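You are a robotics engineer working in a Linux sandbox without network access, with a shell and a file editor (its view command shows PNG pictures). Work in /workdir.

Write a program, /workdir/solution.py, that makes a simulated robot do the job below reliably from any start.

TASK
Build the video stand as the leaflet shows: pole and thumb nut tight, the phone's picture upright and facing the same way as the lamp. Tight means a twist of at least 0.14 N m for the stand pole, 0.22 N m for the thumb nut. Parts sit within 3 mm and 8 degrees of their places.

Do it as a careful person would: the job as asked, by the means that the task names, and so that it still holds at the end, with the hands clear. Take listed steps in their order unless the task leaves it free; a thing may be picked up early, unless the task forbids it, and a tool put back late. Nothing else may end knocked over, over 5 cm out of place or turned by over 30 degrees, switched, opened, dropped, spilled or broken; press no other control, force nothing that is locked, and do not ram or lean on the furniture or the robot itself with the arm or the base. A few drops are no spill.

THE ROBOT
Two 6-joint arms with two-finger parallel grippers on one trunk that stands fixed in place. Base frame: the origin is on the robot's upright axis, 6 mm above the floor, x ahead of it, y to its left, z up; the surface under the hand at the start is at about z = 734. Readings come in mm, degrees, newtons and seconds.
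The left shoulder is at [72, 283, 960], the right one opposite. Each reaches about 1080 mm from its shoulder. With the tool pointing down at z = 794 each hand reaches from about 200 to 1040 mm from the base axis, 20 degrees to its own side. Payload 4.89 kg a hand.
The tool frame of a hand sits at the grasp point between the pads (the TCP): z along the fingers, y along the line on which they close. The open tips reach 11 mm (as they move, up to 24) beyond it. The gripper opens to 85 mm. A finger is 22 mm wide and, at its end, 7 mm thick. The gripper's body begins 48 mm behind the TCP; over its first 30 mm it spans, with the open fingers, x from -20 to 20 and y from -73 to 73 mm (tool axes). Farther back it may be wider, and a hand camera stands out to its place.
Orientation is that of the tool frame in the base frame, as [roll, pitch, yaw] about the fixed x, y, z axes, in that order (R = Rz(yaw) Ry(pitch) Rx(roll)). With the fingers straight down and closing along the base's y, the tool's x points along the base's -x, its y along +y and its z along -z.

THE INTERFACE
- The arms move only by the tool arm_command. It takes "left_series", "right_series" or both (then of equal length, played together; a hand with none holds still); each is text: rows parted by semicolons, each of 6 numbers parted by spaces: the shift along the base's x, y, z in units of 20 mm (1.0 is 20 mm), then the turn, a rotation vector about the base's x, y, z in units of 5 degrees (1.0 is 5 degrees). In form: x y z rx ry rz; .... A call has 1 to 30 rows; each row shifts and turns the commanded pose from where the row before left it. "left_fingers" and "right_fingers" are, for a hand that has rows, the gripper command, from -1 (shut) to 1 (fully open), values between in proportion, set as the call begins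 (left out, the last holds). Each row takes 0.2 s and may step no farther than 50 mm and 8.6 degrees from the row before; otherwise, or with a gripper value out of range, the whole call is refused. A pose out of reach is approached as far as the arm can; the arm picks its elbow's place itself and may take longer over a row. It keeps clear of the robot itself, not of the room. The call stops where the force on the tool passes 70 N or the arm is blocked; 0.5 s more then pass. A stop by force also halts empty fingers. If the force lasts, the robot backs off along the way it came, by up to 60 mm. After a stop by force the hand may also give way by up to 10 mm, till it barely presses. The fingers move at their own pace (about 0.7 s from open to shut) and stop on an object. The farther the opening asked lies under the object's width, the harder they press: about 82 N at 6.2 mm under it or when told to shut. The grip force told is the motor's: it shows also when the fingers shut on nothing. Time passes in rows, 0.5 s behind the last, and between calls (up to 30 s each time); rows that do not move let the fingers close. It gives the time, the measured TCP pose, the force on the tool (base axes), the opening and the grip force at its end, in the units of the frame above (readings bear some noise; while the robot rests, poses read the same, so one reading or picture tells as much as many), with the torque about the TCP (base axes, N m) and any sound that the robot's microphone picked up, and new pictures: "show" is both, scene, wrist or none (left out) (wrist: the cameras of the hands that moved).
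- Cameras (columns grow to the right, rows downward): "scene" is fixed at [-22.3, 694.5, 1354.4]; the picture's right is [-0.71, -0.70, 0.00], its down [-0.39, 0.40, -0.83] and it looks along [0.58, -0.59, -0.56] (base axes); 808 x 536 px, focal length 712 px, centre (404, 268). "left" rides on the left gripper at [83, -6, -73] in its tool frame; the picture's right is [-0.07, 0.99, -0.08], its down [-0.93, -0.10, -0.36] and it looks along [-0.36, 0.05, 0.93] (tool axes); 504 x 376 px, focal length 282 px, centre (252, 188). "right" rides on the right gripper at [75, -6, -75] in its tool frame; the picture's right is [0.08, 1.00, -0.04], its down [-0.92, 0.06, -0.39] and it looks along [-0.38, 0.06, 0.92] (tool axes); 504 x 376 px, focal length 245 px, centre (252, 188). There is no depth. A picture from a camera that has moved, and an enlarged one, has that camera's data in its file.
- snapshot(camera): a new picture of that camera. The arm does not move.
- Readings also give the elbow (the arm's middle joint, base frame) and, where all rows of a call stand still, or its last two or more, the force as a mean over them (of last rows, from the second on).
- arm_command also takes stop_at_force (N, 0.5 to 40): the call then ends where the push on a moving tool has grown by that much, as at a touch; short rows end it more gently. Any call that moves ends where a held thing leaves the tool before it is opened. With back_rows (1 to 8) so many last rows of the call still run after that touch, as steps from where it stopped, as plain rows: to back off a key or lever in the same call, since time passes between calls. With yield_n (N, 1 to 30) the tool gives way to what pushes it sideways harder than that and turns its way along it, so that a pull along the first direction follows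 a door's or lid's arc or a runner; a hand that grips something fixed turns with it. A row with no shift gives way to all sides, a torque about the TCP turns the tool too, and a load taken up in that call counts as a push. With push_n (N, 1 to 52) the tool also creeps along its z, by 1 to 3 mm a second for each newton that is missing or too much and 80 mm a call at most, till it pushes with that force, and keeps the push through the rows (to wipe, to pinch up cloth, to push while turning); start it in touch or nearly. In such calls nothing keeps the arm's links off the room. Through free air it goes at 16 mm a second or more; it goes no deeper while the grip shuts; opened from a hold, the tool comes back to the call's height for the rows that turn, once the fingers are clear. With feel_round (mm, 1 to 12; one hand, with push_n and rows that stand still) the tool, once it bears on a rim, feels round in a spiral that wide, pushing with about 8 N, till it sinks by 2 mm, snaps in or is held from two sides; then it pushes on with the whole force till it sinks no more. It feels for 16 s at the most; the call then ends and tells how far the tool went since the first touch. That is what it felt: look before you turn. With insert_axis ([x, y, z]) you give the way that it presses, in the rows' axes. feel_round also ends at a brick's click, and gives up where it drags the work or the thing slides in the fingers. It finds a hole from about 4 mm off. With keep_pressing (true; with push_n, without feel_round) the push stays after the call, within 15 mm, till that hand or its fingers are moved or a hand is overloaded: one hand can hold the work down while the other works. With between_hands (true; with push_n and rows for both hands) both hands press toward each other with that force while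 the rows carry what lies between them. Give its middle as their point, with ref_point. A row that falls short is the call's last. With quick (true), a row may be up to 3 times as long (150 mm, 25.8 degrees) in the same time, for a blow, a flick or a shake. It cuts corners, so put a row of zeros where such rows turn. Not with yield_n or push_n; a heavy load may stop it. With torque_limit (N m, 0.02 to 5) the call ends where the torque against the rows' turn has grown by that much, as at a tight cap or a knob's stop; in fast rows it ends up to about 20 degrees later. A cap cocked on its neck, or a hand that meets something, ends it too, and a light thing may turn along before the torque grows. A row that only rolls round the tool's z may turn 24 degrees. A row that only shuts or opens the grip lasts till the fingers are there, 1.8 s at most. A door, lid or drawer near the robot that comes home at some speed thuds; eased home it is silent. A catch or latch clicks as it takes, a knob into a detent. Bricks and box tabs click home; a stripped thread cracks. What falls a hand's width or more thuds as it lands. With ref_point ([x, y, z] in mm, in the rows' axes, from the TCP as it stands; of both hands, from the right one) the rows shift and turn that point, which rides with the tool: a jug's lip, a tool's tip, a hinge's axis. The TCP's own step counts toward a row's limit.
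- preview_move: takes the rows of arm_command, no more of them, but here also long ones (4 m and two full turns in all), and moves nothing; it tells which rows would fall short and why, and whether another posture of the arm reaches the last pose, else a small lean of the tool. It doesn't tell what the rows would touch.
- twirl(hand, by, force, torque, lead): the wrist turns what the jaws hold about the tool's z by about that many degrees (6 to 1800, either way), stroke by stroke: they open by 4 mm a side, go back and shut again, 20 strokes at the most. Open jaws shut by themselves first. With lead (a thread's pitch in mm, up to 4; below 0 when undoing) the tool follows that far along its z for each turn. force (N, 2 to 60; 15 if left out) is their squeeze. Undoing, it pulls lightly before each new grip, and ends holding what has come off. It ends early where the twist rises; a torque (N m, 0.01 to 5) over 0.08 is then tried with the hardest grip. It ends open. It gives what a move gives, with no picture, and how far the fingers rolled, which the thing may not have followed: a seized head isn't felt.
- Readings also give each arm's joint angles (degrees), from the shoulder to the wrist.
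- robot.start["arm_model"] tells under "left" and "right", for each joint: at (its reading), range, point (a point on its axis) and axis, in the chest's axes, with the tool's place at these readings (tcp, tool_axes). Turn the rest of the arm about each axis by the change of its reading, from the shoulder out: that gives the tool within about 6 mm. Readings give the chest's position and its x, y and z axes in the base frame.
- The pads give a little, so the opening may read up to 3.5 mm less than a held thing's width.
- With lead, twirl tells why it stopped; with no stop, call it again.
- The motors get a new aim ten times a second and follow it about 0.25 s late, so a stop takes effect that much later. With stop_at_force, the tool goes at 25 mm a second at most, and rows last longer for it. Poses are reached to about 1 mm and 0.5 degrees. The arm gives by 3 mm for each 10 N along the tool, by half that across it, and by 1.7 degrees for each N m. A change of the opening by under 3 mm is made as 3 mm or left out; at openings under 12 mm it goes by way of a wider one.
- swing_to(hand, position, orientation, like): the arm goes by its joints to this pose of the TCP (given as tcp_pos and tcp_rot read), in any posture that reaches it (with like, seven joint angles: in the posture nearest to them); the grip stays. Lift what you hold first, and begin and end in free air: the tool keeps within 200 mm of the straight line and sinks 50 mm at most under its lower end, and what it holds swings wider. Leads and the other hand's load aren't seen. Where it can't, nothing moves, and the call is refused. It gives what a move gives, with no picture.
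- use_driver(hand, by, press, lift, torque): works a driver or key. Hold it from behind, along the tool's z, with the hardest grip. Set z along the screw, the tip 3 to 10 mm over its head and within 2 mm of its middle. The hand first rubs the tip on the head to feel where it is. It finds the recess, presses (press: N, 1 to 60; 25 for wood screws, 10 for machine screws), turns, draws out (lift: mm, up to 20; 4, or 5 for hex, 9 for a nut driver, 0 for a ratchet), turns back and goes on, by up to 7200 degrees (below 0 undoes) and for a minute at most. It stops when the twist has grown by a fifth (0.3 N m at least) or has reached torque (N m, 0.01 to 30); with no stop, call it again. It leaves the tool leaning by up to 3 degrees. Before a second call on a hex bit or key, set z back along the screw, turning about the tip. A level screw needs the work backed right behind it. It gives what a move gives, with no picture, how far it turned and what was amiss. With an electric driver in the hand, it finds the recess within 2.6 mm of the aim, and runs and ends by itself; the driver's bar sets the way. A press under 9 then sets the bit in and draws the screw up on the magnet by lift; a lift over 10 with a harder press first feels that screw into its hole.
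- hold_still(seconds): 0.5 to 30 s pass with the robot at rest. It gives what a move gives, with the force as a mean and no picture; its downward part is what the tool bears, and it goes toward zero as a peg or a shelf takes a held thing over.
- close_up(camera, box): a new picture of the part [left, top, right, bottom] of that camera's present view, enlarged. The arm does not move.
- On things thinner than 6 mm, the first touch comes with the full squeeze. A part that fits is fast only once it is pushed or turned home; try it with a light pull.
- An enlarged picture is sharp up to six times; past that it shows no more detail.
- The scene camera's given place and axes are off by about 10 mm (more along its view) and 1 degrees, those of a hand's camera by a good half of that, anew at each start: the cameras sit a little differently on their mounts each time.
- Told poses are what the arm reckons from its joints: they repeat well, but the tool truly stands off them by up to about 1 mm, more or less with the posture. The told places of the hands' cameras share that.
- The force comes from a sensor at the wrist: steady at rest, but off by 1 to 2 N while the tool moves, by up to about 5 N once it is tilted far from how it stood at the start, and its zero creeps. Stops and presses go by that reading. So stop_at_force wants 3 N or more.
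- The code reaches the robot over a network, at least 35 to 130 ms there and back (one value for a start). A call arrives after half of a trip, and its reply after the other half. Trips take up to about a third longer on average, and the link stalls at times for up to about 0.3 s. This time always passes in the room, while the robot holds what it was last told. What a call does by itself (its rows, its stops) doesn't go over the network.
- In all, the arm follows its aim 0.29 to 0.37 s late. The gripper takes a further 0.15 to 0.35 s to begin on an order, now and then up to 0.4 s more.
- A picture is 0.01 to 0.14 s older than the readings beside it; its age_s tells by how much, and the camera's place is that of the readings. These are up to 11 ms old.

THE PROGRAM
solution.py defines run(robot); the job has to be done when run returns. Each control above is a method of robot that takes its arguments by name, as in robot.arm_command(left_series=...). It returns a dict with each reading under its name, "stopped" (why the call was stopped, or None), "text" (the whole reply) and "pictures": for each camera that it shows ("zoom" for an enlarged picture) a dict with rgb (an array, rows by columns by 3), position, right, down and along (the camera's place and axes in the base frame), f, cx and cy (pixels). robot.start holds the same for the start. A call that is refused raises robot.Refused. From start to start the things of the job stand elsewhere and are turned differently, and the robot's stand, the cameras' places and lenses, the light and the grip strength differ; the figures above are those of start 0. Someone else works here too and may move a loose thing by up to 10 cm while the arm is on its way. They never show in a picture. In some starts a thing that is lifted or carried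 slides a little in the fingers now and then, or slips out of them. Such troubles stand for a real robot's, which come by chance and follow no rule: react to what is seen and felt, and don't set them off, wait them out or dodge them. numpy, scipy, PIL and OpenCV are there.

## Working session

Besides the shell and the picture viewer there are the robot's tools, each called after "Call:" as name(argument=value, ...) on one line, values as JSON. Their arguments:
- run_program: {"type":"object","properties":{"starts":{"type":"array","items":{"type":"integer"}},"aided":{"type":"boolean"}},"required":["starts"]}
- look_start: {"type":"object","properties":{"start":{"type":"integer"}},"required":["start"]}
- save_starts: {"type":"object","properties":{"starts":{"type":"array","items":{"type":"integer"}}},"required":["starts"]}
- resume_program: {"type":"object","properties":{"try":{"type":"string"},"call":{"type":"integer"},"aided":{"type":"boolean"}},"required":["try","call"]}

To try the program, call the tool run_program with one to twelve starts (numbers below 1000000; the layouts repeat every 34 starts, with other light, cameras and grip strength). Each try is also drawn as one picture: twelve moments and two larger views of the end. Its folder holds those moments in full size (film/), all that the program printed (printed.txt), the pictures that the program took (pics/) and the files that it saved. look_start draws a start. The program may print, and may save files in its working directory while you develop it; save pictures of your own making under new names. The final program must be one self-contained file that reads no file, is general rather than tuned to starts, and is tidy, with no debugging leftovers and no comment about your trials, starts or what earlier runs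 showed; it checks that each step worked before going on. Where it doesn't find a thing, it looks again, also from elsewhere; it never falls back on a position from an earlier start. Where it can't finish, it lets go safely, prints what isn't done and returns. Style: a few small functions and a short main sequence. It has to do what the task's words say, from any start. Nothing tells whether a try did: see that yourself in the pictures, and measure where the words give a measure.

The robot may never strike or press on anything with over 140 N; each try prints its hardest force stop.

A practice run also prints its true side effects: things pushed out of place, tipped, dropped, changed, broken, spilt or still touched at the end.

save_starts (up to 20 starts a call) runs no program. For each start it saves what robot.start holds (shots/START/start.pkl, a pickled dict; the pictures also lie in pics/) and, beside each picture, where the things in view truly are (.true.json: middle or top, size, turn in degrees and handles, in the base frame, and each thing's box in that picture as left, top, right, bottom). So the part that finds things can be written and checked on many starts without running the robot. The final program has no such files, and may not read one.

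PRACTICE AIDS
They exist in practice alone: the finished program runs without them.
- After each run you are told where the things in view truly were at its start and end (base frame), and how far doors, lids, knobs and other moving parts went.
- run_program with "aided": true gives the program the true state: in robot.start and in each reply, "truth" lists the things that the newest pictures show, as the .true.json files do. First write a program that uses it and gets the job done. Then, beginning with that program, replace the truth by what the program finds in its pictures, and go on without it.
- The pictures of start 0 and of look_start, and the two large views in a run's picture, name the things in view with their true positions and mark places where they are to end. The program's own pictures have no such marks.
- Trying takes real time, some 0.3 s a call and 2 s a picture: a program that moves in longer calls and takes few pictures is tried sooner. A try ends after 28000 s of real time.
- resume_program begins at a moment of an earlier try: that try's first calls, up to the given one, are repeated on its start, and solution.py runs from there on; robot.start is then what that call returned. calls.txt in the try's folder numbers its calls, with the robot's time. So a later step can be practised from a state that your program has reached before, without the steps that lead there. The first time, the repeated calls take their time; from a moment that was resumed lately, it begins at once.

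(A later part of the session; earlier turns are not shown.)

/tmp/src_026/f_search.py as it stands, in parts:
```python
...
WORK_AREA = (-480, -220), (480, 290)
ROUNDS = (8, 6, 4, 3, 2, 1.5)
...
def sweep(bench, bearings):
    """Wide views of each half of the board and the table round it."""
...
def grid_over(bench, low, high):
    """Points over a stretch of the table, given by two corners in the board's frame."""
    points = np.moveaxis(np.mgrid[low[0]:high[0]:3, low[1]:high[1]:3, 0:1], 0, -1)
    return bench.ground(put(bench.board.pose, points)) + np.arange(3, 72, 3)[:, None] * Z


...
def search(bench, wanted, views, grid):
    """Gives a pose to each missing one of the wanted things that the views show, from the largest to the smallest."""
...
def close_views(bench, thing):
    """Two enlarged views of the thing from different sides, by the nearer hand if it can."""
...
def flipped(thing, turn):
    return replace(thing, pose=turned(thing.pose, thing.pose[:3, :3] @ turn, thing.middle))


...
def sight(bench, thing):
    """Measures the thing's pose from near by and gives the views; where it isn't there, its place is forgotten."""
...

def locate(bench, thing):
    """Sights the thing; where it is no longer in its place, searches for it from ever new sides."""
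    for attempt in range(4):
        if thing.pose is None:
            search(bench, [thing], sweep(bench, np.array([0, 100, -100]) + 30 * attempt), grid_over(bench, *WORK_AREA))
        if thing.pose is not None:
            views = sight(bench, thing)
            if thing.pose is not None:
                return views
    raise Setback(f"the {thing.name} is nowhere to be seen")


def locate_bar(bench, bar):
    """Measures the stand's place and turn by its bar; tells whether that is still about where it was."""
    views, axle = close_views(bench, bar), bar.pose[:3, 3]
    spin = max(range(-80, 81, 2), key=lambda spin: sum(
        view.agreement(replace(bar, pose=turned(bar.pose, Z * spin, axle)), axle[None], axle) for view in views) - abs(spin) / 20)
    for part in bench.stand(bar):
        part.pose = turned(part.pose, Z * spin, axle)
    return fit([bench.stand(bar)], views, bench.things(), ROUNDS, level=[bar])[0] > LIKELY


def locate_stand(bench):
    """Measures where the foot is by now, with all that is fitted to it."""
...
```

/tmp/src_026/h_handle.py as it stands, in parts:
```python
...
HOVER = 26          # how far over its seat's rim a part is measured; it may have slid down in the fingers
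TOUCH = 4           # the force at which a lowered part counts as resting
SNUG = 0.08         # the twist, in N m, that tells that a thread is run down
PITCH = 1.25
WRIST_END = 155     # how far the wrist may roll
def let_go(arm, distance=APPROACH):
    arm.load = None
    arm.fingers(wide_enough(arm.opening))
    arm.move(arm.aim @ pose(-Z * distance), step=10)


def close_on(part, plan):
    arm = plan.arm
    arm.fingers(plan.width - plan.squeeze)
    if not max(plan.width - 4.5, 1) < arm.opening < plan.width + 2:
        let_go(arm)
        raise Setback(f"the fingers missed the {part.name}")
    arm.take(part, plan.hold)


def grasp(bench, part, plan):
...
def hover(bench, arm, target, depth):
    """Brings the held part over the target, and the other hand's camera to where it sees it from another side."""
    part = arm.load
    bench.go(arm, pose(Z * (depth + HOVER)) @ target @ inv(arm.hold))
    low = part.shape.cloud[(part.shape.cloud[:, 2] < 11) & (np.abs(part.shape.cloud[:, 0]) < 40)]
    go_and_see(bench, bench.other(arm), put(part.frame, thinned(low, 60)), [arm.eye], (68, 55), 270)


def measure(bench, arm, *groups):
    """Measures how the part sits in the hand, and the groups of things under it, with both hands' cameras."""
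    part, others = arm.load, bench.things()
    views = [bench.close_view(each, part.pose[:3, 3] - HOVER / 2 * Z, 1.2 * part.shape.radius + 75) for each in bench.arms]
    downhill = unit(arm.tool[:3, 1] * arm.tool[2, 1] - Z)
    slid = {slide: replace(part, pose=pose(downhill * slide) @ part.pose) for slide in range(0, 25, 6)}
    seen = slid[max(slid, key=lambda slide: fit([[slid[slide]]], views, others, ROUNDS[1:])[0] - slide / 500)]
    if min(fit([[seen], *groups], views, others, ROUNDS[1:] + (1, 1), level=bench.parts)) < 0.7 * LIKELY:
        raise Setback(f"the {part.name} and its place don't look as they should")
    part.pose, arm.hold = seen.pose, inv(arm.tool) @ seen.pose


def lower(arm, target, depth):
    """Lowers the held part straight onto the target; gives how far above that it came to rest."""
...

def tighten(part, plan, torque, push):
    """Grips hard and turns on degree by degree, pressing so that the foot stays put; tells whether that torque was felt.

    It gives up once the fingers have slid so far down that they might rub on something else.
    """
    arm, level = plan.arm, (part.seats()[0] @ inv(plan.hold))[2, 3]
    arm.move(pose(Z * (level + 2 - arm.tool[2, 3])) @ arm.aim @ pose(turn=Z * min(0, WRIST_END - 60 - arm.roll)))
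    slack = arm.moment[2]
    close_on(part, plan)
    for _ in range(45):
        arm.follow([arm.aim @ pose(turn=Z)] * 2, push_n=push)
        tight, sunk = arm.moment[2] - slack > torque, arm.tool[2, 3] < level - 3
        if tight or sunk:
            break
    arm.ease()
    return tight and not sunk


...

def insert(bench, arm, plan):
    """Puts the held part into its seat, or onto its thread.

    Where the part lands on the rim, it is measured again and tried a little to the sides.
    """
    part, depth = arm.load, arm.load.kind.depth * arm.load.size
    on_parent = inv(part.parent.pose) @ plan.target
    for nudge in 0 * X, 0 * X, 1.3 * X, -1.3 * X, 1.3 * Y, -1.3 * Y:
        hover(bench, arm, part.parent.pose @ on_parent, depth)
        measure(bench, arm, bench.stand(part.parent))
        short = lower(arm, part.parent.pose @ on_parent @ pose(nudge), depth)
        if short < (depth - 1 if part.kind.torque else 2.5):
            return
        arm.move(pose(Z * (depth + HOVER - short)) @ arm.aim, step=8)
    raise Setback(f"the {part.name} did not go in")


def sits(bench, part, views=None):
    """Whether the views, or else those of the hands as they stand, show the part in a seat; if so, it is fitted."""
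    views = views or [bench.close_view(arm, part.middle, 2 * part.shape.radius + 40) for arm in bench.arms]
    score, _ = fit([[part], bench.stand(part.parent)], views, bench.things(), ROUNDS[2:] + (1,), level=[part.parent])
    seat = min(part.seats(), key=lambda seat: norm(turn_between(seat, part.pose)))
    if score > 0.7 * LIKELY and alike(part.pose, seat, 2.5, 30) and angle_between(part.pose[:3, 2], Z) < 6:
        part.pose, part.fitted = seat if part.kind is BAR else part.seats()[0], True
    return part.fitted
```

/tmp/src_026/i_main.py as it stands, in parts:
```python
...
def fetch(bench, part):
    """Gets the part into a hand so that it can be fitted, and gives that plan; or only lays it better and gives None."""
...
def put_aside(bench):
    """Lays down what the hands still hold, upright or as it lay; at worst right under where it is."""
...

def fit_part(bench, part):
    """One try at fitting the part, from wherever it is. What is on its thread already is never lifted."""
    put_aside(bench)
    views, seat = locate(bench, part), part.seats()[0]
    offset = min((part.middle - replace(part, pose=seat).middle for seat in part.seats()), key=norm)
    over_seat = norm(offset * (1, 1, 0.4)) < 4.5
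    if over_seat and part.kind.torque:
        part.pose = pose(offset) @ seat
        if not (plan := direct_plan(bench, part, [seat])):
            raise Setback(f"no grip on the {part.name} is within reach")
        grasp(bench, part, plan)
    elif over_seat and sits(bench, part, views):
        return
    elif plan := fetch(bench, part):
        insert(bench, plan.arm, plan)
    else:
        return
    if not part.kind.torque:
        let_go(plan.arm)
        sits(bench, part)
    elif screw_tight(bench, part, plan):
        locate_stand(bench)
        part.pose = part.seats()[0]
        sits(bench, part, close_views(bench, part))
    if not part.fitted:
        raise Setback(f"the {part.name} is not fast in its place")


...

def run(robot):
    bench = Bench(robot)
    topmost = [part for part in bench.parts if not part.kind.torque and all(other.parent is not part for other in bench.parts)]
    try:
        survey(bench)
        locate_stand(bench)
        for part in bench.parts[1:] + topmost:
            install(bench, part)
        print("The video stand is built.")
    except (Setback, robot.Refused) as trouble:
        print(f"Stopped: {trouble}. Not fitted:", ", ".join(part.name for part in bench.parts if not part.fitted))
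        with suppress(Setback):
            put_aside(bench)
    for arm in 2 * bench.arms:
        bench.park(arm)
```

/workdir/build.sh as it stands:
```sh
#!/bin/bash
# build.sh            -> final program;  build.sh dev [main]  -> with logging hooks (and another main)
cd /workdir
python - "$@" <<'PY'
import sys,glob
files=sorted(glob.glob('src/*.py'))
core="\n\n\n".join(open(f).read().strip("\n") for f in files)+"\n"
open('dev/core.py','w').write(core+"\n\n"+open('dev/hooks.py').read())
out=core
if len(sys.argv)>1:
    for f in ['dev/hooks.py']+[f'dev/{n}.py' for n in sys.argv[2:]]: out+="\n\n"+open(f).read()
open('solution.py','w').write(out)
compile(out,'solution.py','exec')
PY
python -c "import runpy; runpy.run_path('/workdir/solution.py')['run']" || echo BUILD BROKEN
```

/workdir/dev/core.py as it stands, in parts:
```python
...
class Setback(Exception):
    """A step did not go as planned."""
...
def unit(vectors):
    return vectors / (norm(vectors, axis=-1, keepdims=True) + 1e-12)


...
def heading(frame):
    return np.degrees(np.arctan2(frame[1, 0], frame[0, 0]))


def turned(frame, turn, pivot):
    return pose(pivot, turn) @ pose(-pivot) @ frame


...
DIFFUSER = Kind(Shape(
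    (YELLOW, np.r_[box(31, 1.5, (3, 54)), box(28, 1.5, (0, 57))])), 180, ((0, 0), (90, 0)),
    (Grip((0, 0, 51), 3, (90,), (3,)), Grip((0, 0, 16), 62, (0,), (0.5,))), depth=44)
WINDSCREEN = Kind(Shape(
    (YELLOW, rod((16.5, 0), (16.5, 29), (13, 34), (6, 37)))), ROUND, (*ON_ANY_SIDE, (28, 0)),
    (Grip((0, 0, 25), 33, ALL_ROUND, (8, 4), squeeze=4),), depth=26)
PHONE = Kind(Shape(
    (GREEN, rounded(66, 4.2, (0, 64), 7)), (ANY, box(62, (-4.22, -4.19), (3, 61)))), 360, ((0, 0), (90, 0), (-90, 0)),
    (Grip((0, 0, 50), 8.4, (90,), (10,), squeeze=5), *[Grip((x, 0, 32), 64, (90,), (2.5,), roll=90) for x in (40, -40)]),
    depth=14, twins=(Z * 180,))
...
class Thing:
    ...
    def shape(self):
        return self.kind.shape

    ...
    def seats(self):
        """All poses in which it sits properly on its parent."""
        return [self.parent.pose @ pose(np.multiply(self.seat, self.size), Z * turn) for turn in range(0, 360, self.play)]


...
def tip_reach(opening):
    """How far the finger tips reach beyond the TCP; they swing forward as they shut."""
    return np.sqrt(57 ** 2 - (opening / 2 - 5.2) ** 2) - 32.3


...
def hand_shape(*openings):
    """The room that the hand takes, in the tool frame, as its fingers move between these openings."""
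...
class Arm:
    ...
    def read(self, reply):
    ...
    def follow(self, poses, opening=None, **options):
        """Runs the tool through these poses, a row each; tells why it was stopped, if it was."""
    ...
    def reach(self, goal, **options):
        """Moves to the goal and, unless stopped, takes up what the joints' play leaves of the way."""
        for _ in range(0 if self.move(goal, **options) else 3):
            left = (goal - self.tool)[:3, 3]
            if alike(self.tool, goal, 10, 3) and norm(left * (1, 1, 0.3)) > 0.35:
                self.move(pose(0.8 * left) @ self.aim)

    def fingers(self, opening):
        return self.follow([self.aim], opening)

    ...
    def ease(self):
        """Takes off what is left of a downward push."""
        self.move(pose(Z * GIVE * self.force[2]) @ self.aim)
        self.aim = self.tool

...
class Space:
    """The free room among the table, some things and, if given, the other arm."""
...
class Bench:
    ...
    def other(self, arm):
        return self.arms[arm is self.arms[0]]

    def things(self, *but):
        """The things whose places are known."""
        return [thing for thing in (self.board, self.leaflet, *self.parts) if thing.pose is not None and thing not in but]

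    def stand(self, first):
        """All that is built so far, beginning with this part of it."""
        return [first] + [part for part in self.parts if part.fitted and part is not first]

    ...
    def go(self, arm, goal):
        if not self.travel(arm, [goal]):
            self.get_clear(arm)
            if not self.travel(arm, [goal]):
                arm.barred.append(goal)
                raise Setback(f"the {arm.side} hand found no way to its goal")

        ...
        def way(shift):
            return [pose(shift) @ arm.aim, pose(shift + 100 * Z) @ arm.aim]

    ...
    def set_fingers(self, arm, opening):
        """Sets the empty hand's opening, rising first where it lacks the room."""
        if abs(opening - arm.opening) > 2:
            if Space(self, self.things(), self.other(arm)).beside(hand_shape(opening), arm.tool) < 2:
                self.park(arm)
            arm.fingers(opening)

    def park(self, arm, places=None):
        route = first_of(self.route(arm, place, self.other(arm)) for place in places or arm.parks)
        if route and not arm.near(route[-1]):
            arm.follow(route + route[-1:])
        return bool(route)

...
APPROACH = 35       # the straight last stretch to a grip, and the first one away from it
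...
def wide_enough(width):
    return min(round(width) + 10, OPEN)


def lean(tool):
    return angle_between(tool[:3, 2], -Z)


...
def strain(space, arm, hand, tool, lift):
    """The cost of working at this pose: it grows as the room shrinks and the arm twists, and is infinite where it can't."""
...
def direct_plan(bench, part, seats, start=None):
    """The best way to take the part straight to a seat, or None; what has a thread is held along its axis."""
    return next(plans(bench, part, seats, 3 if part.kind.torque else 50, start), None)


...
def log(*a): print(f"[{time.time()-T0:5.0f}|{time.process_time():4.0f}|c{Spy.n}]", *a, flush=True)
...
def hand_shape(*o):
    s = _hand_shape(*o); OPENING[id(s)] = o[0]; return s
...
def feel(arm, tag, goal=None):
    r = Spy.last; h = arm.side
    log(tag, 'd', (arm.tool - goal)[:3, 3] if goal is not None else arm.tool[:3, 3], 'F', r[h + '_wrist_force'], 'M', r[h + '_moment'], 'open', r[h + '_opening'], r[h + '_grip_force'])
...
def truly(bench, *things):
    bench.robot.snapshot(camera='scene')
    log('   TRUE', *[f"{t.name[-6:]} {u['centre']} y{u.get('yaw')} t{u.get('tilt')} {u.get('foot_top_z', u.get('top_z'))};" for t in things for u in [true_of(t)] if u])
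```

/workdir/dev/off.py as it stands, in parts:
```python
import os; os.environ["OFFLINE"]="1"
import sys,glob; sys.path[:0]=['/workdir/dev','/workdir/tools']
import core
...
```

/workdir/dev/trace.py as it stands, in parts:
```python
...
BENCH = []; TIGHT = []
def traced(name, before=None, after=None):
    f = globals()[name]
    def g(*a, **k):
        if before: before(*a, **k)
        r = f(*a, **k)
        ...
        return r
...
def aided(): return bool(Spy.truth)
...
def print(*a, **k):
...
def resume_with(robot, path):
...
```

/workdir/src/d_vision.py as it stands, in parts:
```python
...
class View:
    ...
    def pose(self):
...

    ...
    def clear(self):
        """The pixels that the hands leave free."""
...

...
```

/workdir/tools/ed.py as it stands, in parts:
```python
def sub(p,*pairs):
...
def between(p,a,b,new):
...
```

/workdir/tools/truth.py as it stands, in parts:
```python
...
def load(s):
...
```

```bash
cd /workdir && cat > /tmp/e.py <<'E'
import sys; sys.path.insert(0,'/workdir/tools')
from ed import *
p='src/h_handle.py'
sub(p,
('''    if not max(plan.width - 4.5, 1) < arm.opening < plan.width + 2:''','''    if part.kind is not WINDSCREEN and not max(plan.width - 4.5, 1) < arm.opening < plan.width + 2:'''),
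('''    """Measures how the part sits in the hand, and the groups of things under it, with both hands' cameras."""
''','''    """Measures how the part sits in the hand, and the groups of things under it, with both hands' cameras.

    The part may have slid or swung between the pads, but it can't lean towards one of them.
    """
'''),
('''    downhill = unit(arm.tool[:3, 1] * arm.tool[2, 1] - Z)
''','''    downhill, locked = unit(arm.tool[:3, 1] * arm.tool[2, 1] - Z), np.cross(arm.tool[:3, 1], part.pose[:3, 2])
'''),
('views, others, ROUNDS[1:])[0] - slide / 500','views, others, ROUNDS[1:], locked=locked)[0] - slide / 500'),
('ROUNDS[1:] + (1, 1), level=bench.parts)) <','ROUNDS[1:] + (1, 1), level=bench.parts, locked=locked)) <'),
)
between(p,'def tighten(','def sits(','''def insert(bench, arm, plan):
    """Puts the held part into its seat and lets go, or sets it onto its thread.

    Where the part lands on the rim, it is measured again and tried a little to the sides.
    """
    part, depth = arm.load, arm.load.kind.depth * arm.load.size
    on_parent, across = inv(part.parent.pose) @ plan.target, 1.3 * (plan.target @ inv(plan.hold))[:3, 1]
    for nudge in 0 * Z, 0 * Z, np.cross(across, Z), np.cross(Z, across), across, -across:
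        hover(bench, arm, part.parent.pose @ on_parent, depth)
        measure(bench, arm, bench.stand(part.parent))
        short = lower(arm, pose(nudge) @ part.parent.pose @ on_parent, depth)
        if part.kind.torque and short < depth - 1.5:
            return None
        if short < 2.5:
            return let_go(arm)
        arm.move(pose(Z * (depth + HOVER - short)) @ arm.aim, step=8)
    raise Setback(f"the {part.name} did not go in")


def press_home(bench, part):
    """Pushes the part down onto its seat with the tips of the shut fingers."""
    top = part.seats()[0][:3, 3] + Z * (part.shape.corners[:, 2].max() * part.size + tip_reach(0))
    space, tools = Space(bench, bench.things(part)), [pose(top, Z * yaw) @ pose(turn=X * 180) for yaw in range(0, 360, 30)]
    arm, tool = min(product(bench.arms, tools), key=lambda way: strain(space, way[0], hand_shape(0), way[1], APPROACH))
    bench.set_fingers(arm, 0)
    bench.go(arm, pose(Z * APPROACH) @ tool)
    arm.move(pose(-Z * 5) @ tool, step=1.5, stop_at_force=TOUCH)
    arm.move(pose(Z * APPROACH) @ tool, step=10)


def on_axis(arm, part):
    """The tool's pose, turned as it is, for a deep grip on the part at the end of its thread."""
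    grip = part.kind.grips[0]
    level = (grip.point[2] - grip.depths[0]) * part.size + tip_reach(grip.width * part.size)
    return pose(part.seats()[0][:3, 3] + Z * level, Z * heading(arm.tool)) @ pose(turn=X * 180)


def start_thread(arm, part):
    """Turns the held part onto its thread about its own axis, then opens the hand and sets that true to the thread."""
    turns = np.linspace(0, np.clip(WRIST_END - arm.roll, 0, 180), 24)
    arm.follow([turned(arm.aim, -Z * turn, part.middle) for turn in turns], push_n=6, torque_limit=SNUG)
    arm.ease()
    arm.load = None
    arm.fingers(wide_enough(arm.opening))
    arm.reach(pose(Z * (part.pose - part.seats()[0])[2, 3]) @ on_axis(arm, part))


def run_down(bench, arm):
    """Spins the part between the fingers down its thread; tells whether it came to a stop."""
    for _ in range(4):
        if arm.read(bench.robot.twirl(hand=arm.side, by=1800, force=30, torque=SNUG, lead=PITCH))["stopped"]:
            return arm.opening > arm.grip
    return False


def tighten(part, plan, torque, push):
    """Grips hard and turns on degree by degree, pressing so that the foot stays put; tells whether that torque was felt.

    It gives up once the fingers have slid so far down that they might rub on something else.
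    """
    arm, level = plan.arm, on_axis(plan.arm, part)[2, 3]
    arm.move(pose(Z * (level + 2 - arm.tool[2, 3])) @ arm.aim @ pose(turn=Z * min(0, WRIST_END - 60 - arm.roll)))
    slack = arm.moment[2]
    close_on(part, plan)
    for _ in range(45):
        arm.follow([arm.aim @ pose(turn=Z)] * 2, push_n=push)
        tight, sunk = arm.moment[2] - slack > torque, arm.tool[2, 3] < level - 2.5
        if tight or sunk:
            break
    arm.ease()
    arm.load = None
    return tight and not sunk


def screw_tight(bench, part, plan):
    """Starts the held part on its thread, runs it down, tightens it and lets go; tells whether it got tight."""
    arm, tight = plan.arm, False
    bench.park(bench.other(arm))
    start_thread(arm, part)
    for margin, push in (1.65, 16), (1.65, 18), (1.5, 22), (1.4, 28), (1.25, 22):
        if not run_down(bench, arm) or (tight := tighten(part, plan, margin * part.kind.torque, push)):
            break
    let_go(arm)
    return tight


''')
p='src/i_main.py'
between(p,'def fit_part(','def run(','''def regrip(bench, part):
    """Takes hold of a part that is on its thread already, and gives the plan for that."""
    seat = part.seats()[0]
    part.pose = pose(part.middle - replace(part, pose=seat).middle) @ seat
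    if not (plan := direct_plan(bench, part, [seat])):
        raise Setback(f"no grip on the {part.name} is within reach")
    grasp(bench, part, plan)
    return plan


def fit_part(bench, part):
    """One try at fitting the part, from wherever it is. What clings to its seat already is never lifted."""
    put_aside(bench)
    views, clings = locate(bench, part), part.kind.torque or part.kind is WINDSCREEN
    offset = min((part.middle - replace(part, pose=seat).middle for seat in part.seats()), key=norm)
    over_seat = norm(offset[:2]) < 7 and abs(offset[2]) < part.kind.depth + 2
    if over_seat and not part.kind.torque and sits(bench, part, views):
        return
    if over_seat and clings:
        plan = part.kind.torque and regrip(bench, part)
    elif plan := fetch(bench, part):
        insert(bench, plan.arm, plan)
    else:
        return
    home = not part.kind.torque or screw_tight(bench, part, plan)
    if part.kind is WINDSCREEN:
        press_home(bench, part)
    if clings:
        locate_stand(bench)
        part.pose = part.seats()[0]
    if not (home and sits(bench, part, clings and close_views(bench, part))):
        raise Setback(f"the {part.name} is not fast in its place")


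def install(bench, part):
    part.fitted = False
    for arm in bench.arms:
        arm.barred.clear()
    for _ in range(12):
        try:
            fit_part(bench, part)
        except (Setback, bench.robot.Refused) as setback:
            if part.pose is None:
                raise
            print(f"Trying again: {setback}.")
            with suppress(Setback):
                put_aside(bench)
            locate_stand(bench)
        if part.fitted:
            return print(f"The {part.name} is in its place.")
    raise Setback(f"the {part.name} could not be fitted")


''')
sub(p,('    except (Setback, robot.Refused) as trouble:','    except Exception as trouble:'))
p='src/f_search.py'
between(p,'def locate(','def locate_bar(','''def locate(bench, thing):
    """Sights the thing; where it is no longer in its place, searches for it from ever new sides and on its seat.

    The diffuser's ends look alike: where it has toppled, the lower one is that which is nearer to where it stood.
    """
    last = bench.board.pose if thing.pose is None else thing.pose
    for attempt in range(7):
        if attempt == 2 and thing.parent and thing.parent.fitted:
            thing.pose = pose(Z * 3) @ thing.seats()[0]
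        if thing.pose is None:
            search(bench, [thing], sweep(bench, np.array([0, 100, -100]) + 25 * attempt), grid_over(bench, *WORK_AREA))
        views = [] if thing.pose is None else sight(bench, thing)
        if thing.pose is not None:
            if thing.kind is DIFFUSER and abs(thing.pose[2, 2]) < 0.7:
                thing.pose = min(thing.pose, flipped(thing, X * 180).pose, key=lambda way: norm((way - last)[:2, 3]))
            return views
    raise Setback(f"the {thing.name} is nowhere to be seen")


''')
E
python /tmp/e.py; cat >> dev/trace.py <<'E'
def _st(r, arm, part): feel(arm, '   started rise %.1f roll %.0f' % ((part.pose - part.seats()[0])[2, 3], arm.roll), on_axis(arm, part)); aided() and truly(BENCH[0], part.parent, part)
traced('start_thread', lambda arm, part: log('   start roll %.0f lean %.1f' % (arm.roll, lean(arm.tool))), _st)
traced('press_home', lambda b, p: aided() and truly(b, p.parent, p), lambda r, b, p: aided() and truly(b, p.parent, p))
E
sed -i 's/part.seats()\[0\] @ inv(plan.hold))/on_axis(plan.arm, part))/' dev/trace.py
cat > dev/main_x.py <<'E'
_move = Arm.move
def move(arm, goal, step=45, **o):
    r = _move(arm, goal, step, **o)
    if sys._getframe(1).f_code.co_name == 'press_home': feel(arm, '      press %s' % r, goal); BENCH[0].robot.snapshot(camera=BENCH[0].other(arm).side); truly(BENCH[0], BENCH[0].parts[9], BENCH[0].parts[12])
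    return r
Arm.move = move
_i = install
def install(b, p):
    if p.kind is STOP: raise Setback('enough')
    _i(b, p)
STOP = PHONE
def run(robot): resume_with(robot, '/workdir/runs/026_start21/state_windscreen.pkl')
E
./build.sh dev trace main_x
```

```text
(no output)
```

Call:
resume_program(try="026_start21", call=640, aided=true)

```text
start 21: the simulator could not run this start; take another
```

```bash
cd /workdir; ls runs | tail -4; free -m | head -2; sed -n 638,642p runs/026_start21/calls.txt; df -h /workdir | tail -1
```

```text
026_start1
026_start21
026_start33
026_start9
               total        used        free      shared  buff/cache   available
Mem:            3984         348        3535          13         340        3636
638 1274.0 s arm_command
639 1274.1 s close_up
640 1274.2 s close_up
641 1276.6 s arm_command
642 1280.6 s arm_command
/dev/vda        252G  4.3G   77G   6% /
```

```bash
cd /workdir && cat >> dev/trace.py <<'E'
_move = Arm.move
def _mo(arm, goal, step=45, **o):
    r = _move(arm, goal, step, **o)
    if sys._getframe(1).f_code.co_name == 'press_home' and o:
        feel(arm, '      press %s' % bool(r), goal); BENCH[0].robot.snapshot(camera=BENCH[0].other(arm).side); aided() and truly(BENCH[0], BENCH[0].parts[9], BENCH[0].parts[12])
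    return r
Arm.move = _mo
E
./build.sh dev trace; cat dev/par.sh; (timeout 560 dev/par.sh fake.py 0 1 2>&1 | tail -8 | cut -c1-250)
```

```text
#!/bin/bash
# par.sh script args... : splits the args over two processes
cd /workdir/dev; export OMP_NUM_THREADS=1 OPENBLAS_NUM_THREADS=1; s=$1; shift; a=(); b=(); i=0
for x in "$@"; do if (( i++ % 2 )); then b+=($x); else a+=($x); fi; done
python $s "${a[@]}" > /tmp/a.txt 2>&1 & python $s "${b[@]}" > /tmp/b.txt 2>&1; wait; cat /tmp/a.txt /tmp/b.txt
0: o lamp RELAY r19.3 3/45 l1.2 45/0; ophone r12.4 51/45; | faults 4
1: ffuser r3.1 3/0 DOWN l2.7 0/0; | faults 0
```

```bash
cd /workdir && cat dev/fake.py | cut -c1-260; cat /tmp/a.txt
```

```text
"""Kinematic dry run: perfect vision, perfect arm."""
from off import *
import traceback
OUT=[]
def say(*a): OUT.append(' '.join(map(str,a)))
def follow(self,poses,opening=None,**o):
    if opening is not None: self.opening=max(opening,getattr(self,'stop',0))
    for p in poses:
        j=self.solve(p,self.joints)
        if j is None:
            j=self.solve(p)
            if j is None: FAULT[0]+=1; continue
        self.joints=j
    self.aim=self.tool=poses[-1]; ROWS[0]+=len(poses)+2.5
    if self.load: self.load.pose=self.tool@self.hold
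ROWS=[0]; FAULT=[0]
Arm.follow=follow; Bench.settle=lambda s:None
Bench.close_view=lambda s,arm,t,span:NS(eye=arm.eye,project=lambda p:np.zeros(2),grain=1,agreement=lambda t,*a:-abs(turn_between(t.pose,s.parts[2].pose)[2]))
core.fit=lambda groups,views,*a,**k:[.6*bool(views)]*len(groups); core.phone_marks=lambda *a:0
_g=core.grasp
def grasp(b,part,plan):
    say('%s%.1f %.0f/%.0f'%(plan.arm.side[0],plan.cost,lean(part.pose@inv(plan.hold)),lean(plan.target@inv(plan.hold)))+('' if part is CUR[0] else '('+part.name[-5:]+')'))
    plan.arm.stop=plan.width; _g(b,part,plan)
core.grasp=grasp
def lower(arm,target,depth): arm.move(target@inv(arm.hold)); return 0
core.lower=lower
def screw(b,part,plan): b.park(b.other(plan.arm)) or say('NOPARK'); core.let_go(plan.arm); return True
core.screw_tight=screw
def wrap(name,tag):
    f=getattr(core,name)
    def g(*a,**k): say(tag); return f(*a,**k)
    setattr(core,name,g)
wrap('set_down','DOWN'); wrap('hand_over','RELAY')
_cv=core.close_views
def close_views(b,t):
    v=_cv(b,t)
    if len(v)<2: say('VIEWS%d'%len(v))
    return v
core.close_views=close_views
_m=core.measure
def measure(b,arm,*g):
    o=b.other(arm); p=put(inv(o.tool@o.mount),arm.load.pose[:3,3])
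    if p[2]>420 or norm(p[:2])>.6*p[2]: say('NOWATCH')
    return _m(b,arm,*g)
core.measure=measure
core.print=lambda *a:say('!!',*a) if not a[0].startswith('The') else None
core.sweep=lambda *a:[]; core.search=lambda *a:None
CUR=[None]
def one(b,part):
    CUR[0]=part; OUT.clear(); t0=time.time()
    try: core.install(b,part)
    except Setback as e: say('FAIL',e)
    except Exception: say('CRASH',traceback.format_exc()[-330:]); say('x')
    if not part.fitted:
        for a in b.arms: a.load=None
        part.pose=part.seats()[0]; part.fitted=True
    if time.time()-t0>8: say('%.0fs'%(time.time()-t0))
    return list(OUT)
def layout(s):
    f=f'/workdir/dev/rec/state{s}.pkl'
    if not os.path.exists(f):
        import subprocess; subprocess.run([sys.executable,'-c',f"from t5 import *;b=loaded({s})[0];save_state(b,'tmp{s}');os.rename('state_tmp{s}.pkl','{f}')"])
    return load_state(NS(Refused=KeyboardInterrupt),f)
def brief(part,o): return part.name[-6:]+' '+' '.join(o)[:420]+'; ' if len(o)>(3 if part.kind is POLE else 1) or float(o[0][1:].split()[0])>12 else ''
if __name__=='__main__':
    for s in sys.argv[1:]:
        b=layout(s); ROWS[0]=FAULT[0]=0; print(s,end=': ')
        for part in b.parts[1:]:
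            if part.pose is not None: print(brief(part,one(b,part)),end='')
        print('| faults',FAULT[0],flush=True)
0: o lamp RELAY r19.3 3/45 l1.2 45/0; ophone r12.4 51/45; | faults 4
```

```bash
cd /workdir && mv dev/t5.py dev/t_lock.py; ls dev dev/rec | tr '\n' ' '; ls dev/__pycache__; grep -l "t5" dev/*.py
```

```text
dev: base0.py board.py board2.py cal0.py core.py dims.pkl dims.py exp.py exp_common.py fake.py geo0.py hooks.py main_survey.py main_x.py mc.py off.py par.sh rec t1.py t2.py t3.py t3.sh t4.py t6.py t7.py t8.py t9.py t_lock.py trace.py  dev/rec: rec0.pkl rec1.pkl rec10.pkl rec16.pkl rec2.pkl rec21.pkl rec24.pkl rec3.pkl rec33.pkl rec4.pkl rec8.pkl rec9.pkl state0.pkl state1.pkl state10.pkl state16.pkl state2.pkl state21.pkl state24.pkl state3.pkl state33.pkl state4.pkl state8.pkl state9.pkl dev/fake.py
dev/t1.pyls: cannot access 'dev/__pycache__': No such file or directory
```

Call:
run_program(starts=[1,21,3,10,16], aided=true)

```text
start 1: the program ran to its end; ended at 1957 s after 1054 calls; force stops 0; side effects: none; picture: runs/028_start1/film.png
truly, at the start (base frame, mm): stand foot middle [527.0, -48.0, 761.0], turned -105.0 degrees; cross bar middle [403.0, -5.0, 753.0], turned 75.0 degrees; riser middle [478.0, 258.0, 766.0], turned 10.0 degrees; riser middle [655.0, -197.0, 755.0], turned -52.0 degrees; phone cradle middle [723.0, 188.0, 751.0], turned -2.0 degrees; demo phone middle [513.0, -265.0, 778.0], turned 75.0 degrees; video lamp middle [686.0, -36.0, 760.0], turned -149.0 degrees; amber diffuser middle [340.0, -155.0, 774.0], turned -105.0 degrees; lamp battery middle [308.0, -158.0, 775.0], turned -9.0 degrees; microphone holder middle [596.0, -292.0, 749.0], turned -117.0 degrees; microphone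 middle [458.0, -325.0, 778.0], turned -168.0 degrees; windscreen middle [530.0, -156.0, 765.0]; stand pole middle [453.0, 134.0, 760.0], turned -19.0 degrees; thumb nut middle [434.0, 261.0, 755.0], turned -11.0 degrees; beige work board middle [483.0, -27.0, 748.0], turned -105.0 degrees; video stand leaflet middle [855.0, -161.0, 868.0], turned -99.0 degrees
truly, at the end (base frame, mm): stand foot middle [520.0, -39.0, 761.0], turned -108.0 degrees; cross bar middle [506.0, -24.0, 827.0], turned -136.0 degrees; riser middle [447.0, -108.0, 841.0], turned -46.0 degrees; riser middle [593.0, 31.0, 841.0], turned -46.0 degrees; phone cradle middle [488.0, -5.0, 837.0], turned 43.0 degrees; demo phone middle [488.0, -6.0, 870.0], turned -137.0 degrees; video lamp middle [596.0, 28.0, 878.0], turned -136.0 degrees; amber diffuser middle [587.0, 37.0, 892.0], turned -137.0 degrees; lamp battery middle [603.0, 21.0, 892.0], turned -136.0 degrees; microphone holder middle [447.0, -108.0, 866.0], turned -49.0 degrees; microphone middle [447.0, -107.0, 897.0], turned -166.0 degrees; windscreen middle [447.0, -107.0, 921.0]; stand pole middle [520.0, -39.0, 803.0], turned 91.0 degrees; thumb nut middle [520.0, -39.0, 840.0], turned -15.0 degrees
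0.1  0.1 -0. ] phone cradle 0.45 moved [ 0.1 -0.2 -0.3] [-0.   0.   0.1]
The demo phone is in its place.
The video stand is built.
                                                                                                                                                                                                                                                                                                                                                                                                                                                                                                                                                                                                                                                                                                                                                                                                                                                                                                                                                                                                                                                                                                                                                                                                                                                                                                                                                                                                                                                                                                                                                                                                                                                                                                                                                                                                                                                                                                                                                                                                                                                                                
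[ 2781| 231|c1054] VERDICT OK | yaw 0 yaw -1 turns [-108.0, 91.0, -15.0] were [[-108.0, 91.0, -15.0]]
EVENTS c291 the thumb nut did not go in. c325 the thumb nut slipped out of the fingers. c457 the thumb nut did not go in. c583 the lamp's riser is not fast in its place. c973 no grip on the demo phone is within reach. c985 no grip on the demo phone is within reach.

start 21: the program ran to its end; ended at 1388 s after 684 calls; force stops 0; side effects: none; picture: runs/028_start21/film.png
truly, at the start (base frame, mm): stand foot middle [513.0, 40.0, 774.0], turned -113.0 degrees; cross bar middle [397.0, 40.0, 766.0], turned 97.0 degrees; riser middle [661.0, 268.0, 768.0], turned 4.0 degrees; riser middle [438.0, -275.0, 780.0], turned 158.0 degrees; phone cradle middle [623.0, 24.0, 762.0], turned -99.0 degrees; demo phone middle [542.0, -200.0, 791.0], turned 86.0 degrees; video lamp middle [562.0, 262.0, 790.0], turned -112.0 degrees; amber diffuser middle [345.0, -124.0, 788.0], turned -94.0 degrees; lamp battery middle [521.0, -105.0, 789.0], turned -27.0 degrees; microphone holder middle [295.0, 22.0, 765.0], turned -49.0 degrees; microphone middle [510.0, -61.0, 792.0], turned 165.0 degrees; windscreen middle [619.0, -251.0, 766.0]; stand pole middle [481.0, 449.0, 761.0], turned 133.0 degrees; thumb nut middle [635.0, 194.0, 759.0], turned -110.0 degrees; beige work board middle [463.0, 34.0, 761.0], turned -94.0 degrees; video stand leaflet middle [808.0, 56.0, 881.0], turned -86.0 degrees
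truly, at the end (base frame, mm): stand foot middle [513.0, 41.0, 774.0], turned -115.0 degrees; cross bar middle [500.0, 56.0, 842.0], turned -140.0 degrees; riser middle [592.0, 108.0, 856.0], turned -50.0 degrees; riser middle [435.0, -27.0, 856.0], turned 129.0 degrees; phone cradle middle [483.0, 77.0, 852.0], turned -140.0 degrees; demo phone middle [482.0, 77.0, 886.0], turned -140.0 degrees; video lamp middle [595.0, 104.0, 894.0], turned -140.0 degrees; amber diffuser middle [587.0, 114.0, 908.0], turned -140.0 degrees; lamp battery middle [602.0, 97.0, 909.0], turned -140.0 degrees; microphone holder middle [435.0, -27.0, 882.0], turned -52.0 degrees; microphone middle [435.0, -27.0, 913.0], turned 142.0 degrees; windscreen middle [435.0, -27.0, 939.0]; stand pole middle [513.0, 41.0, 818.0], turned 102.0 degrees; thumb nut middle [513.0, 41.0, 856.0], turned 83.0 degrees
windscreen is in its place.
[ 2069| 167|c673] ===== demo phone
[ 2069| 167|c673] STATE demo_phone_again
[ 2078| 167|c680]    sight demo phone 2 views [ 0.5  0.3 -0.7  0.3  0. ]
[ 2079| 168|c680]    fit sits demo phone 0.45 moved [-0.5  0.4 -0. ] [ 0.4  0.5 -0.1] phone cradle 0.52 moved [-0.   0.5 -0.3] [-0.  -0.  -0.1]
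The demo phone is in its place.
The video stand is built.
                                                                                                                                                                                                                                                                                                                                                                                                                                                                                                                                                                                                                                                                                                                                                                                                                                                                                                                                                                                                                                                                                                                                                                                                                                                                                                                                                                                                                                                                                                                                                                                                                                                                                                                                                                                                                                                                                                                                                                                                                                                                                
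[ 2084| 168|c684] VERDICT OK | creen 2.3/0 yaw 0 yaw 0 turns [-115.0, 102.0, 83.0] were [[-115.0, 102.0, 83.0]]
EVENTS

start 3: the program ran to its end; ended at 1405 s after 667 calls; force stops 0; side effects: none; picture: runs/028_start3/film.png
truly, at the start (base frame, mm): stand foot middle [705.0, -80.0, 768.0], turned 133.0 degrees; cross bar middle [562.0, -86.0, 760.0], turned -70.0 degrees; riser middle [487.0, 146.0, 774.0], turned 135.0 degrees; riser middle [766.0, -214.0, 774.0], turned -35.0 degrees; phone cradle middle [684.0, 120.0, 770.0], turned 146.0 degrees; demo phone middle [765.0, -321.0, 786.0], turned 96.0 degrees; video lamp middle [726.0, 301.0, 761.0], turned -155.0 degrees; amber diffuser middle [557.0, -277.0, 783.0], turned -84.0 degrees; lamp battery middle [799.0, -328.0, 783.0], turned 87.0 degrees; microphone holder middle [706.0, -188.0, 772.0], turned -45.0 degrees; microphone middle [713.0, -496.0, 775.0], turned -56.0 degrees; windscreen middle [656.0, -427.0, 772.0]; stand pole middle [447.0, 95.0, 759.0], turned -60.0 degrees; thumb nut middle [779.0, -167.0, 762.0], turned -15.0 degrees; beige work board middle [648.0, -99.0, 755.0], turned -84.0 degrees
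truly, at the end (base frame, mm): stand foot middle [705.0, -79.0, 768.0], turned 128.0 degrees; cross bar middle [690.0, -65.0, 837.0], turned -133.0 degrees; riser middle [777.0, -3.0, 851.0], turned 137.0 degrees; riser middle [633.0, -155.0, 852.0], turned -43.0 degrees; phone cradle middle [670.0, -46.0, 848.0], turned -134.0 degrees; demo phone middle [670.0, -46.0, 881.0], turned -134.0 degrees; video lamp middle [780.0, -6.0, 890.0], turned -134.0 degrees; amber diffuser middle [771.0, 3.0, 904.0], turned -134.0 degrees; lamp battery middle [788.0, -14.0, 905.0], turned 47.0 degrees; microphone holder middle [633.0, -155.0, 878.0], turned -130.0 degrees; microphone middle [633.0, -155.0, 909.0], turned -66.0 degrees; windscreen middle [634.0, -155.0, 934.0]; stand pole middle [705.0, -79.0, 813.0], turned 166.0 degrees; thumb nut middle [705.0, -79.0, 851.0], turned -117.0 degrees
  0.2]
The windscreen is in its place.
[ 2006| 165|c657] ===== demo phone
[ 2006| 165|c657] STATE demo_phone_again
[ 2018| 166|c663]    sight demo phone 2 views [ 0.1  1.5 -0.5  0.1  0. ]
[ 2019| 166|c663]    fit sits demo phone 0.59 moved [ 0.2 -0.1 -0.2] [-0.1 -0.4 -0.1] phone cradle 0.44 moved [0.2 0.4 0.1] [ 0.   0.  -0.4]
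The demo phone is in its place.
The video stand is built.
                                                                                                                                                                                                                                                                                                                                                                                                                                                                                                                                                                                                                                                                                                                                                                                                                                                                                                                                                                                                                                                                                                                                                                                                                                                                                                                                                                                                                                                                                                                                                                                                                                                                                                                                                                                                                                                                                                                                                                                                                                                                                
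[ 2025| 167|c667] VERDICT OK | yaw -1 yaw -1 turns [128.0, 166.0, -117.0] were [[128.0, 166.0, -117.0]]
EVENTS

start 10: the program ran to its end; ended at 1633 s after 803 calls; force stops 0; side effects: none; picture: runs/028_start10/film.png
truly, at the start (base frame, mm): stand foot middle [526.0, -28.0, 765.0], turned -98.0 degrees; cross bar middle [405.0, -23.0, 757.0], turned 91.0 degrees; riser middle [616.0, -136.0, 759.0], turned 33.0 degrees; riser middle [568.0, -306.0, 770.0], turned -56.0 degrees; phone cradle middle [528.0, 171.0, 767.0], turned 176.0 degrees; demo phone middle [531.0, -275.0, 782.0], turned 82.0 degrees; video lamp middle [686.0, 185.0, 768.0], turned -160.0 degrees; amber diffuser middle [349.0, -189.0, 778.0], turned -98.0 degrees; lamp battery middle [573.0, -207.0, 779.0], turned 102.0 degrees; microphone holder middle [299.0, -198.0, 757.0], turned 36.0 degrees; microphone middle [420.0, -385.0, 749.0], turned 12.0 degrees; windscreen middle [368.0, -417.0, 757.0]; stand pole middle [669.0, 98.0, 752.0], turned -41.0 degrees; thumb nut middle [379.0, 220.0, 759.0], turned -54.0 degrees; beige work board middle [472.0, -46.0, 752.0], turned -98.0 degrees; video stand leaflet middle [796.0, -82.0, 873.0], turned -99.0 degrees
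truly, at the end (base frame, mm): stand foot middle [526.0, -29.0, 765.0], turned -100.0 degrees; cross bar middle [507.0, -29.0, 830.0], turned -90.0 degrees; riser middle [527.0, -128.0, 843.0], turned 0.0 degrees; riser middle [526.0, 70.0, 843.0], turned -90.0 degrees; phone cradle middle [481.0, -29.0, 840.0], turned 90.0 degrees; demo phone middle [481.0, -28.0, 872.0], turned -90.0 degrees; video lamp middle [531.0, 70.0, 879.0], turned -90.0 degrees; amber diffuser middle [519.0, 70.0, 893.0], turned -90.0 degrees; lamp battery middle [540.0, 71.0, 894.0], turned 90.0 degrees; microphone holder middle [527.0, -128.0, 868.0], turned -3.0 degrees; microphone middle [527.0, -128.0, 898.0], turned 124.0 degrees; windscreen middle [527.0, -127.0, 922.0]; stand pole middle [526.0, -29.0, 807.0], turned 65.0 degrees; thumb nut middle [526.0, -29.0, 843.0], turned 129.0 degrees
[ 2222| 213|c792] ===== demo phone
[ 2222| 213|c792] STATE demo_phone_again
[ 2231| 214|c798]    sight demo phone 2 views [-0.7  0.  -0.2  0.2  0. ]
[ 2232| 214|c798]    fit sits demo phone 0.41 moved [0.3 0.4 0.1] [ 0.5 -0.4  0.4] phone cradle 0.55 moved [-0.   0.4 -0. ] [-0. -0. -0.]
The demo phone is in its place.
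The video stand is built.
                                                                                                                                                                                                                                                                                                                                                                                                                                                                                                                                                                                                                                                                                                                                                                                                                                                                                                                                                                                                                                                                                                                                                                                                                                                                                                                                                                                                                                                                                                                                                                                                                                                                                                                                                                                                                                                                                                                                                                                                                                                                                
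[ 2239| 215|c803] VERDICT OK | yaw 0 yaw 0 turns [-100.0, 65.0, 129.0] were [[-100.0, 64.0, 129.0]]
EVENTS c454 the video lamp is no longer where it was.

start 16: the program ran to its end; ended at 1558 s after 793 calls; force stops 0; side effects: none; picture: runs/028_start16/film.png
truly, at the start (base frame, mm): stand foot middle [470.0, 27.0, 772.0], turned -163.0 degrees; cross bar middle [348.0, 78.0, 764.0], turned 102.0 degrees; riser middle [285.0, 430.0, 756.0], turned -94.0 degrees; riser middle [476.0, -148.0, 778.0], turned 76.0 degrees; phone cradle middle [590.0, 201.0, 755.0], turned -94.0 degrees; demo phone middle [517.0, -156.0, 790.0], turned 98.0 degrees; video lamp middle [564.0, 377.0, 777.0], turned -164.0 degrees; amber diffuser middle [340.0, -110.0, 786.0], turned -96.0 degrees; lamp battery middle [560.0, -95.0, 787.0], turned -83.0 degrees; microphone holder middle [326.0, -224.0, 775.0], turned 41.0 degrees; microphone middle [493.0, -317.0, 778.0], turned 56.0 degrees; windscreen middle [401.0, -236.0, 776.0]; stand pole middle [474.0, 149.0, 771.0], turned -57.0 degrees; thumb nut middle [237.0, 185.0, 754.0], turned -30.0 degrees; beige work board middle [418.0, 68.0, 759.0], turned -84.0 degrees; video stand leaflet middle [754.0, 96.0, 879.0], turned -94.0 degrees
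truly, at the end (base frame, mm): stand foot middle [470.0, 27.0, 772.0], turned -164.0 degrees; cross bar middle [464.0, 47.0, 840.0], turned -164.0 degrees; riser middle [570.0, 57.0, 855.0], turned 106.0 degrees; riser middle [370.0, -3.0, 855.0], turned 106.0 degrees; phone cradle middle [457.0, 73.0, 851.0], turned -163.0 degrees; demo phone middle [457.0, 73.0, 885.0], turned -163.0 degrees; video lamp middle [571.0, 52.0, 893.0], turned -164.0 degrees; amber diffuser middle [568.0, 65.0, 908.0], turned -164.0 degrees; lamp battery middle [575.0, 42.0, 908.0], turned 16.0 degrees; microphone holder middle [370.0, -2.0, 881.0], turned 16.0 degrees; microphone middle [370.0, -2.0, 913.0], turned 51.0 degrees; windscreen middle [371.0, -2.0, 938.0]; stand pole middle [470.0, 27.0, 816.0], turned -137.0 degrees; thumb nut middle [470.0, 27.0, 854.0], turned -140.0 degrees
4|c782] ===== demo phone
[ 2179| 194|c782] STATE demo_phone_again
[ 2188| 195|c789]    sight demo phone 2 views [-0.8  0.5 -0.6 -0.3  0. ]
[ 2189| 196|c789]    fit sits demo phone 0.58 moved [-0.1 -0.3  0.1] [-0.3  0.2 -0.1] phone cradle 0.48 moved [-0.8  0.2 -0.3] [-0.   0.   0.2]
The demo phone is in its place.
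The video stand is built.
                                                                                                                                                                                                                                                                                                                                                                                                                                                                                                                                                                                                                                                                                                                                                                                                                                                                                                                                                                                                                                                                                                                                                                                                                                                                                                                                                                                                                                                                                                                                                                                                                                                                                                                                                                                                                                                                                                                                                                                                                                                                                
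[ 2194| 196|c793] VERDICT OK | yaw 0 yaw 1 turns [-164.0, -137.0, -140.0] were [[-164.0, -137.0, -140.0]]
EVENTS c329 the left hand found no way to its goal.
```

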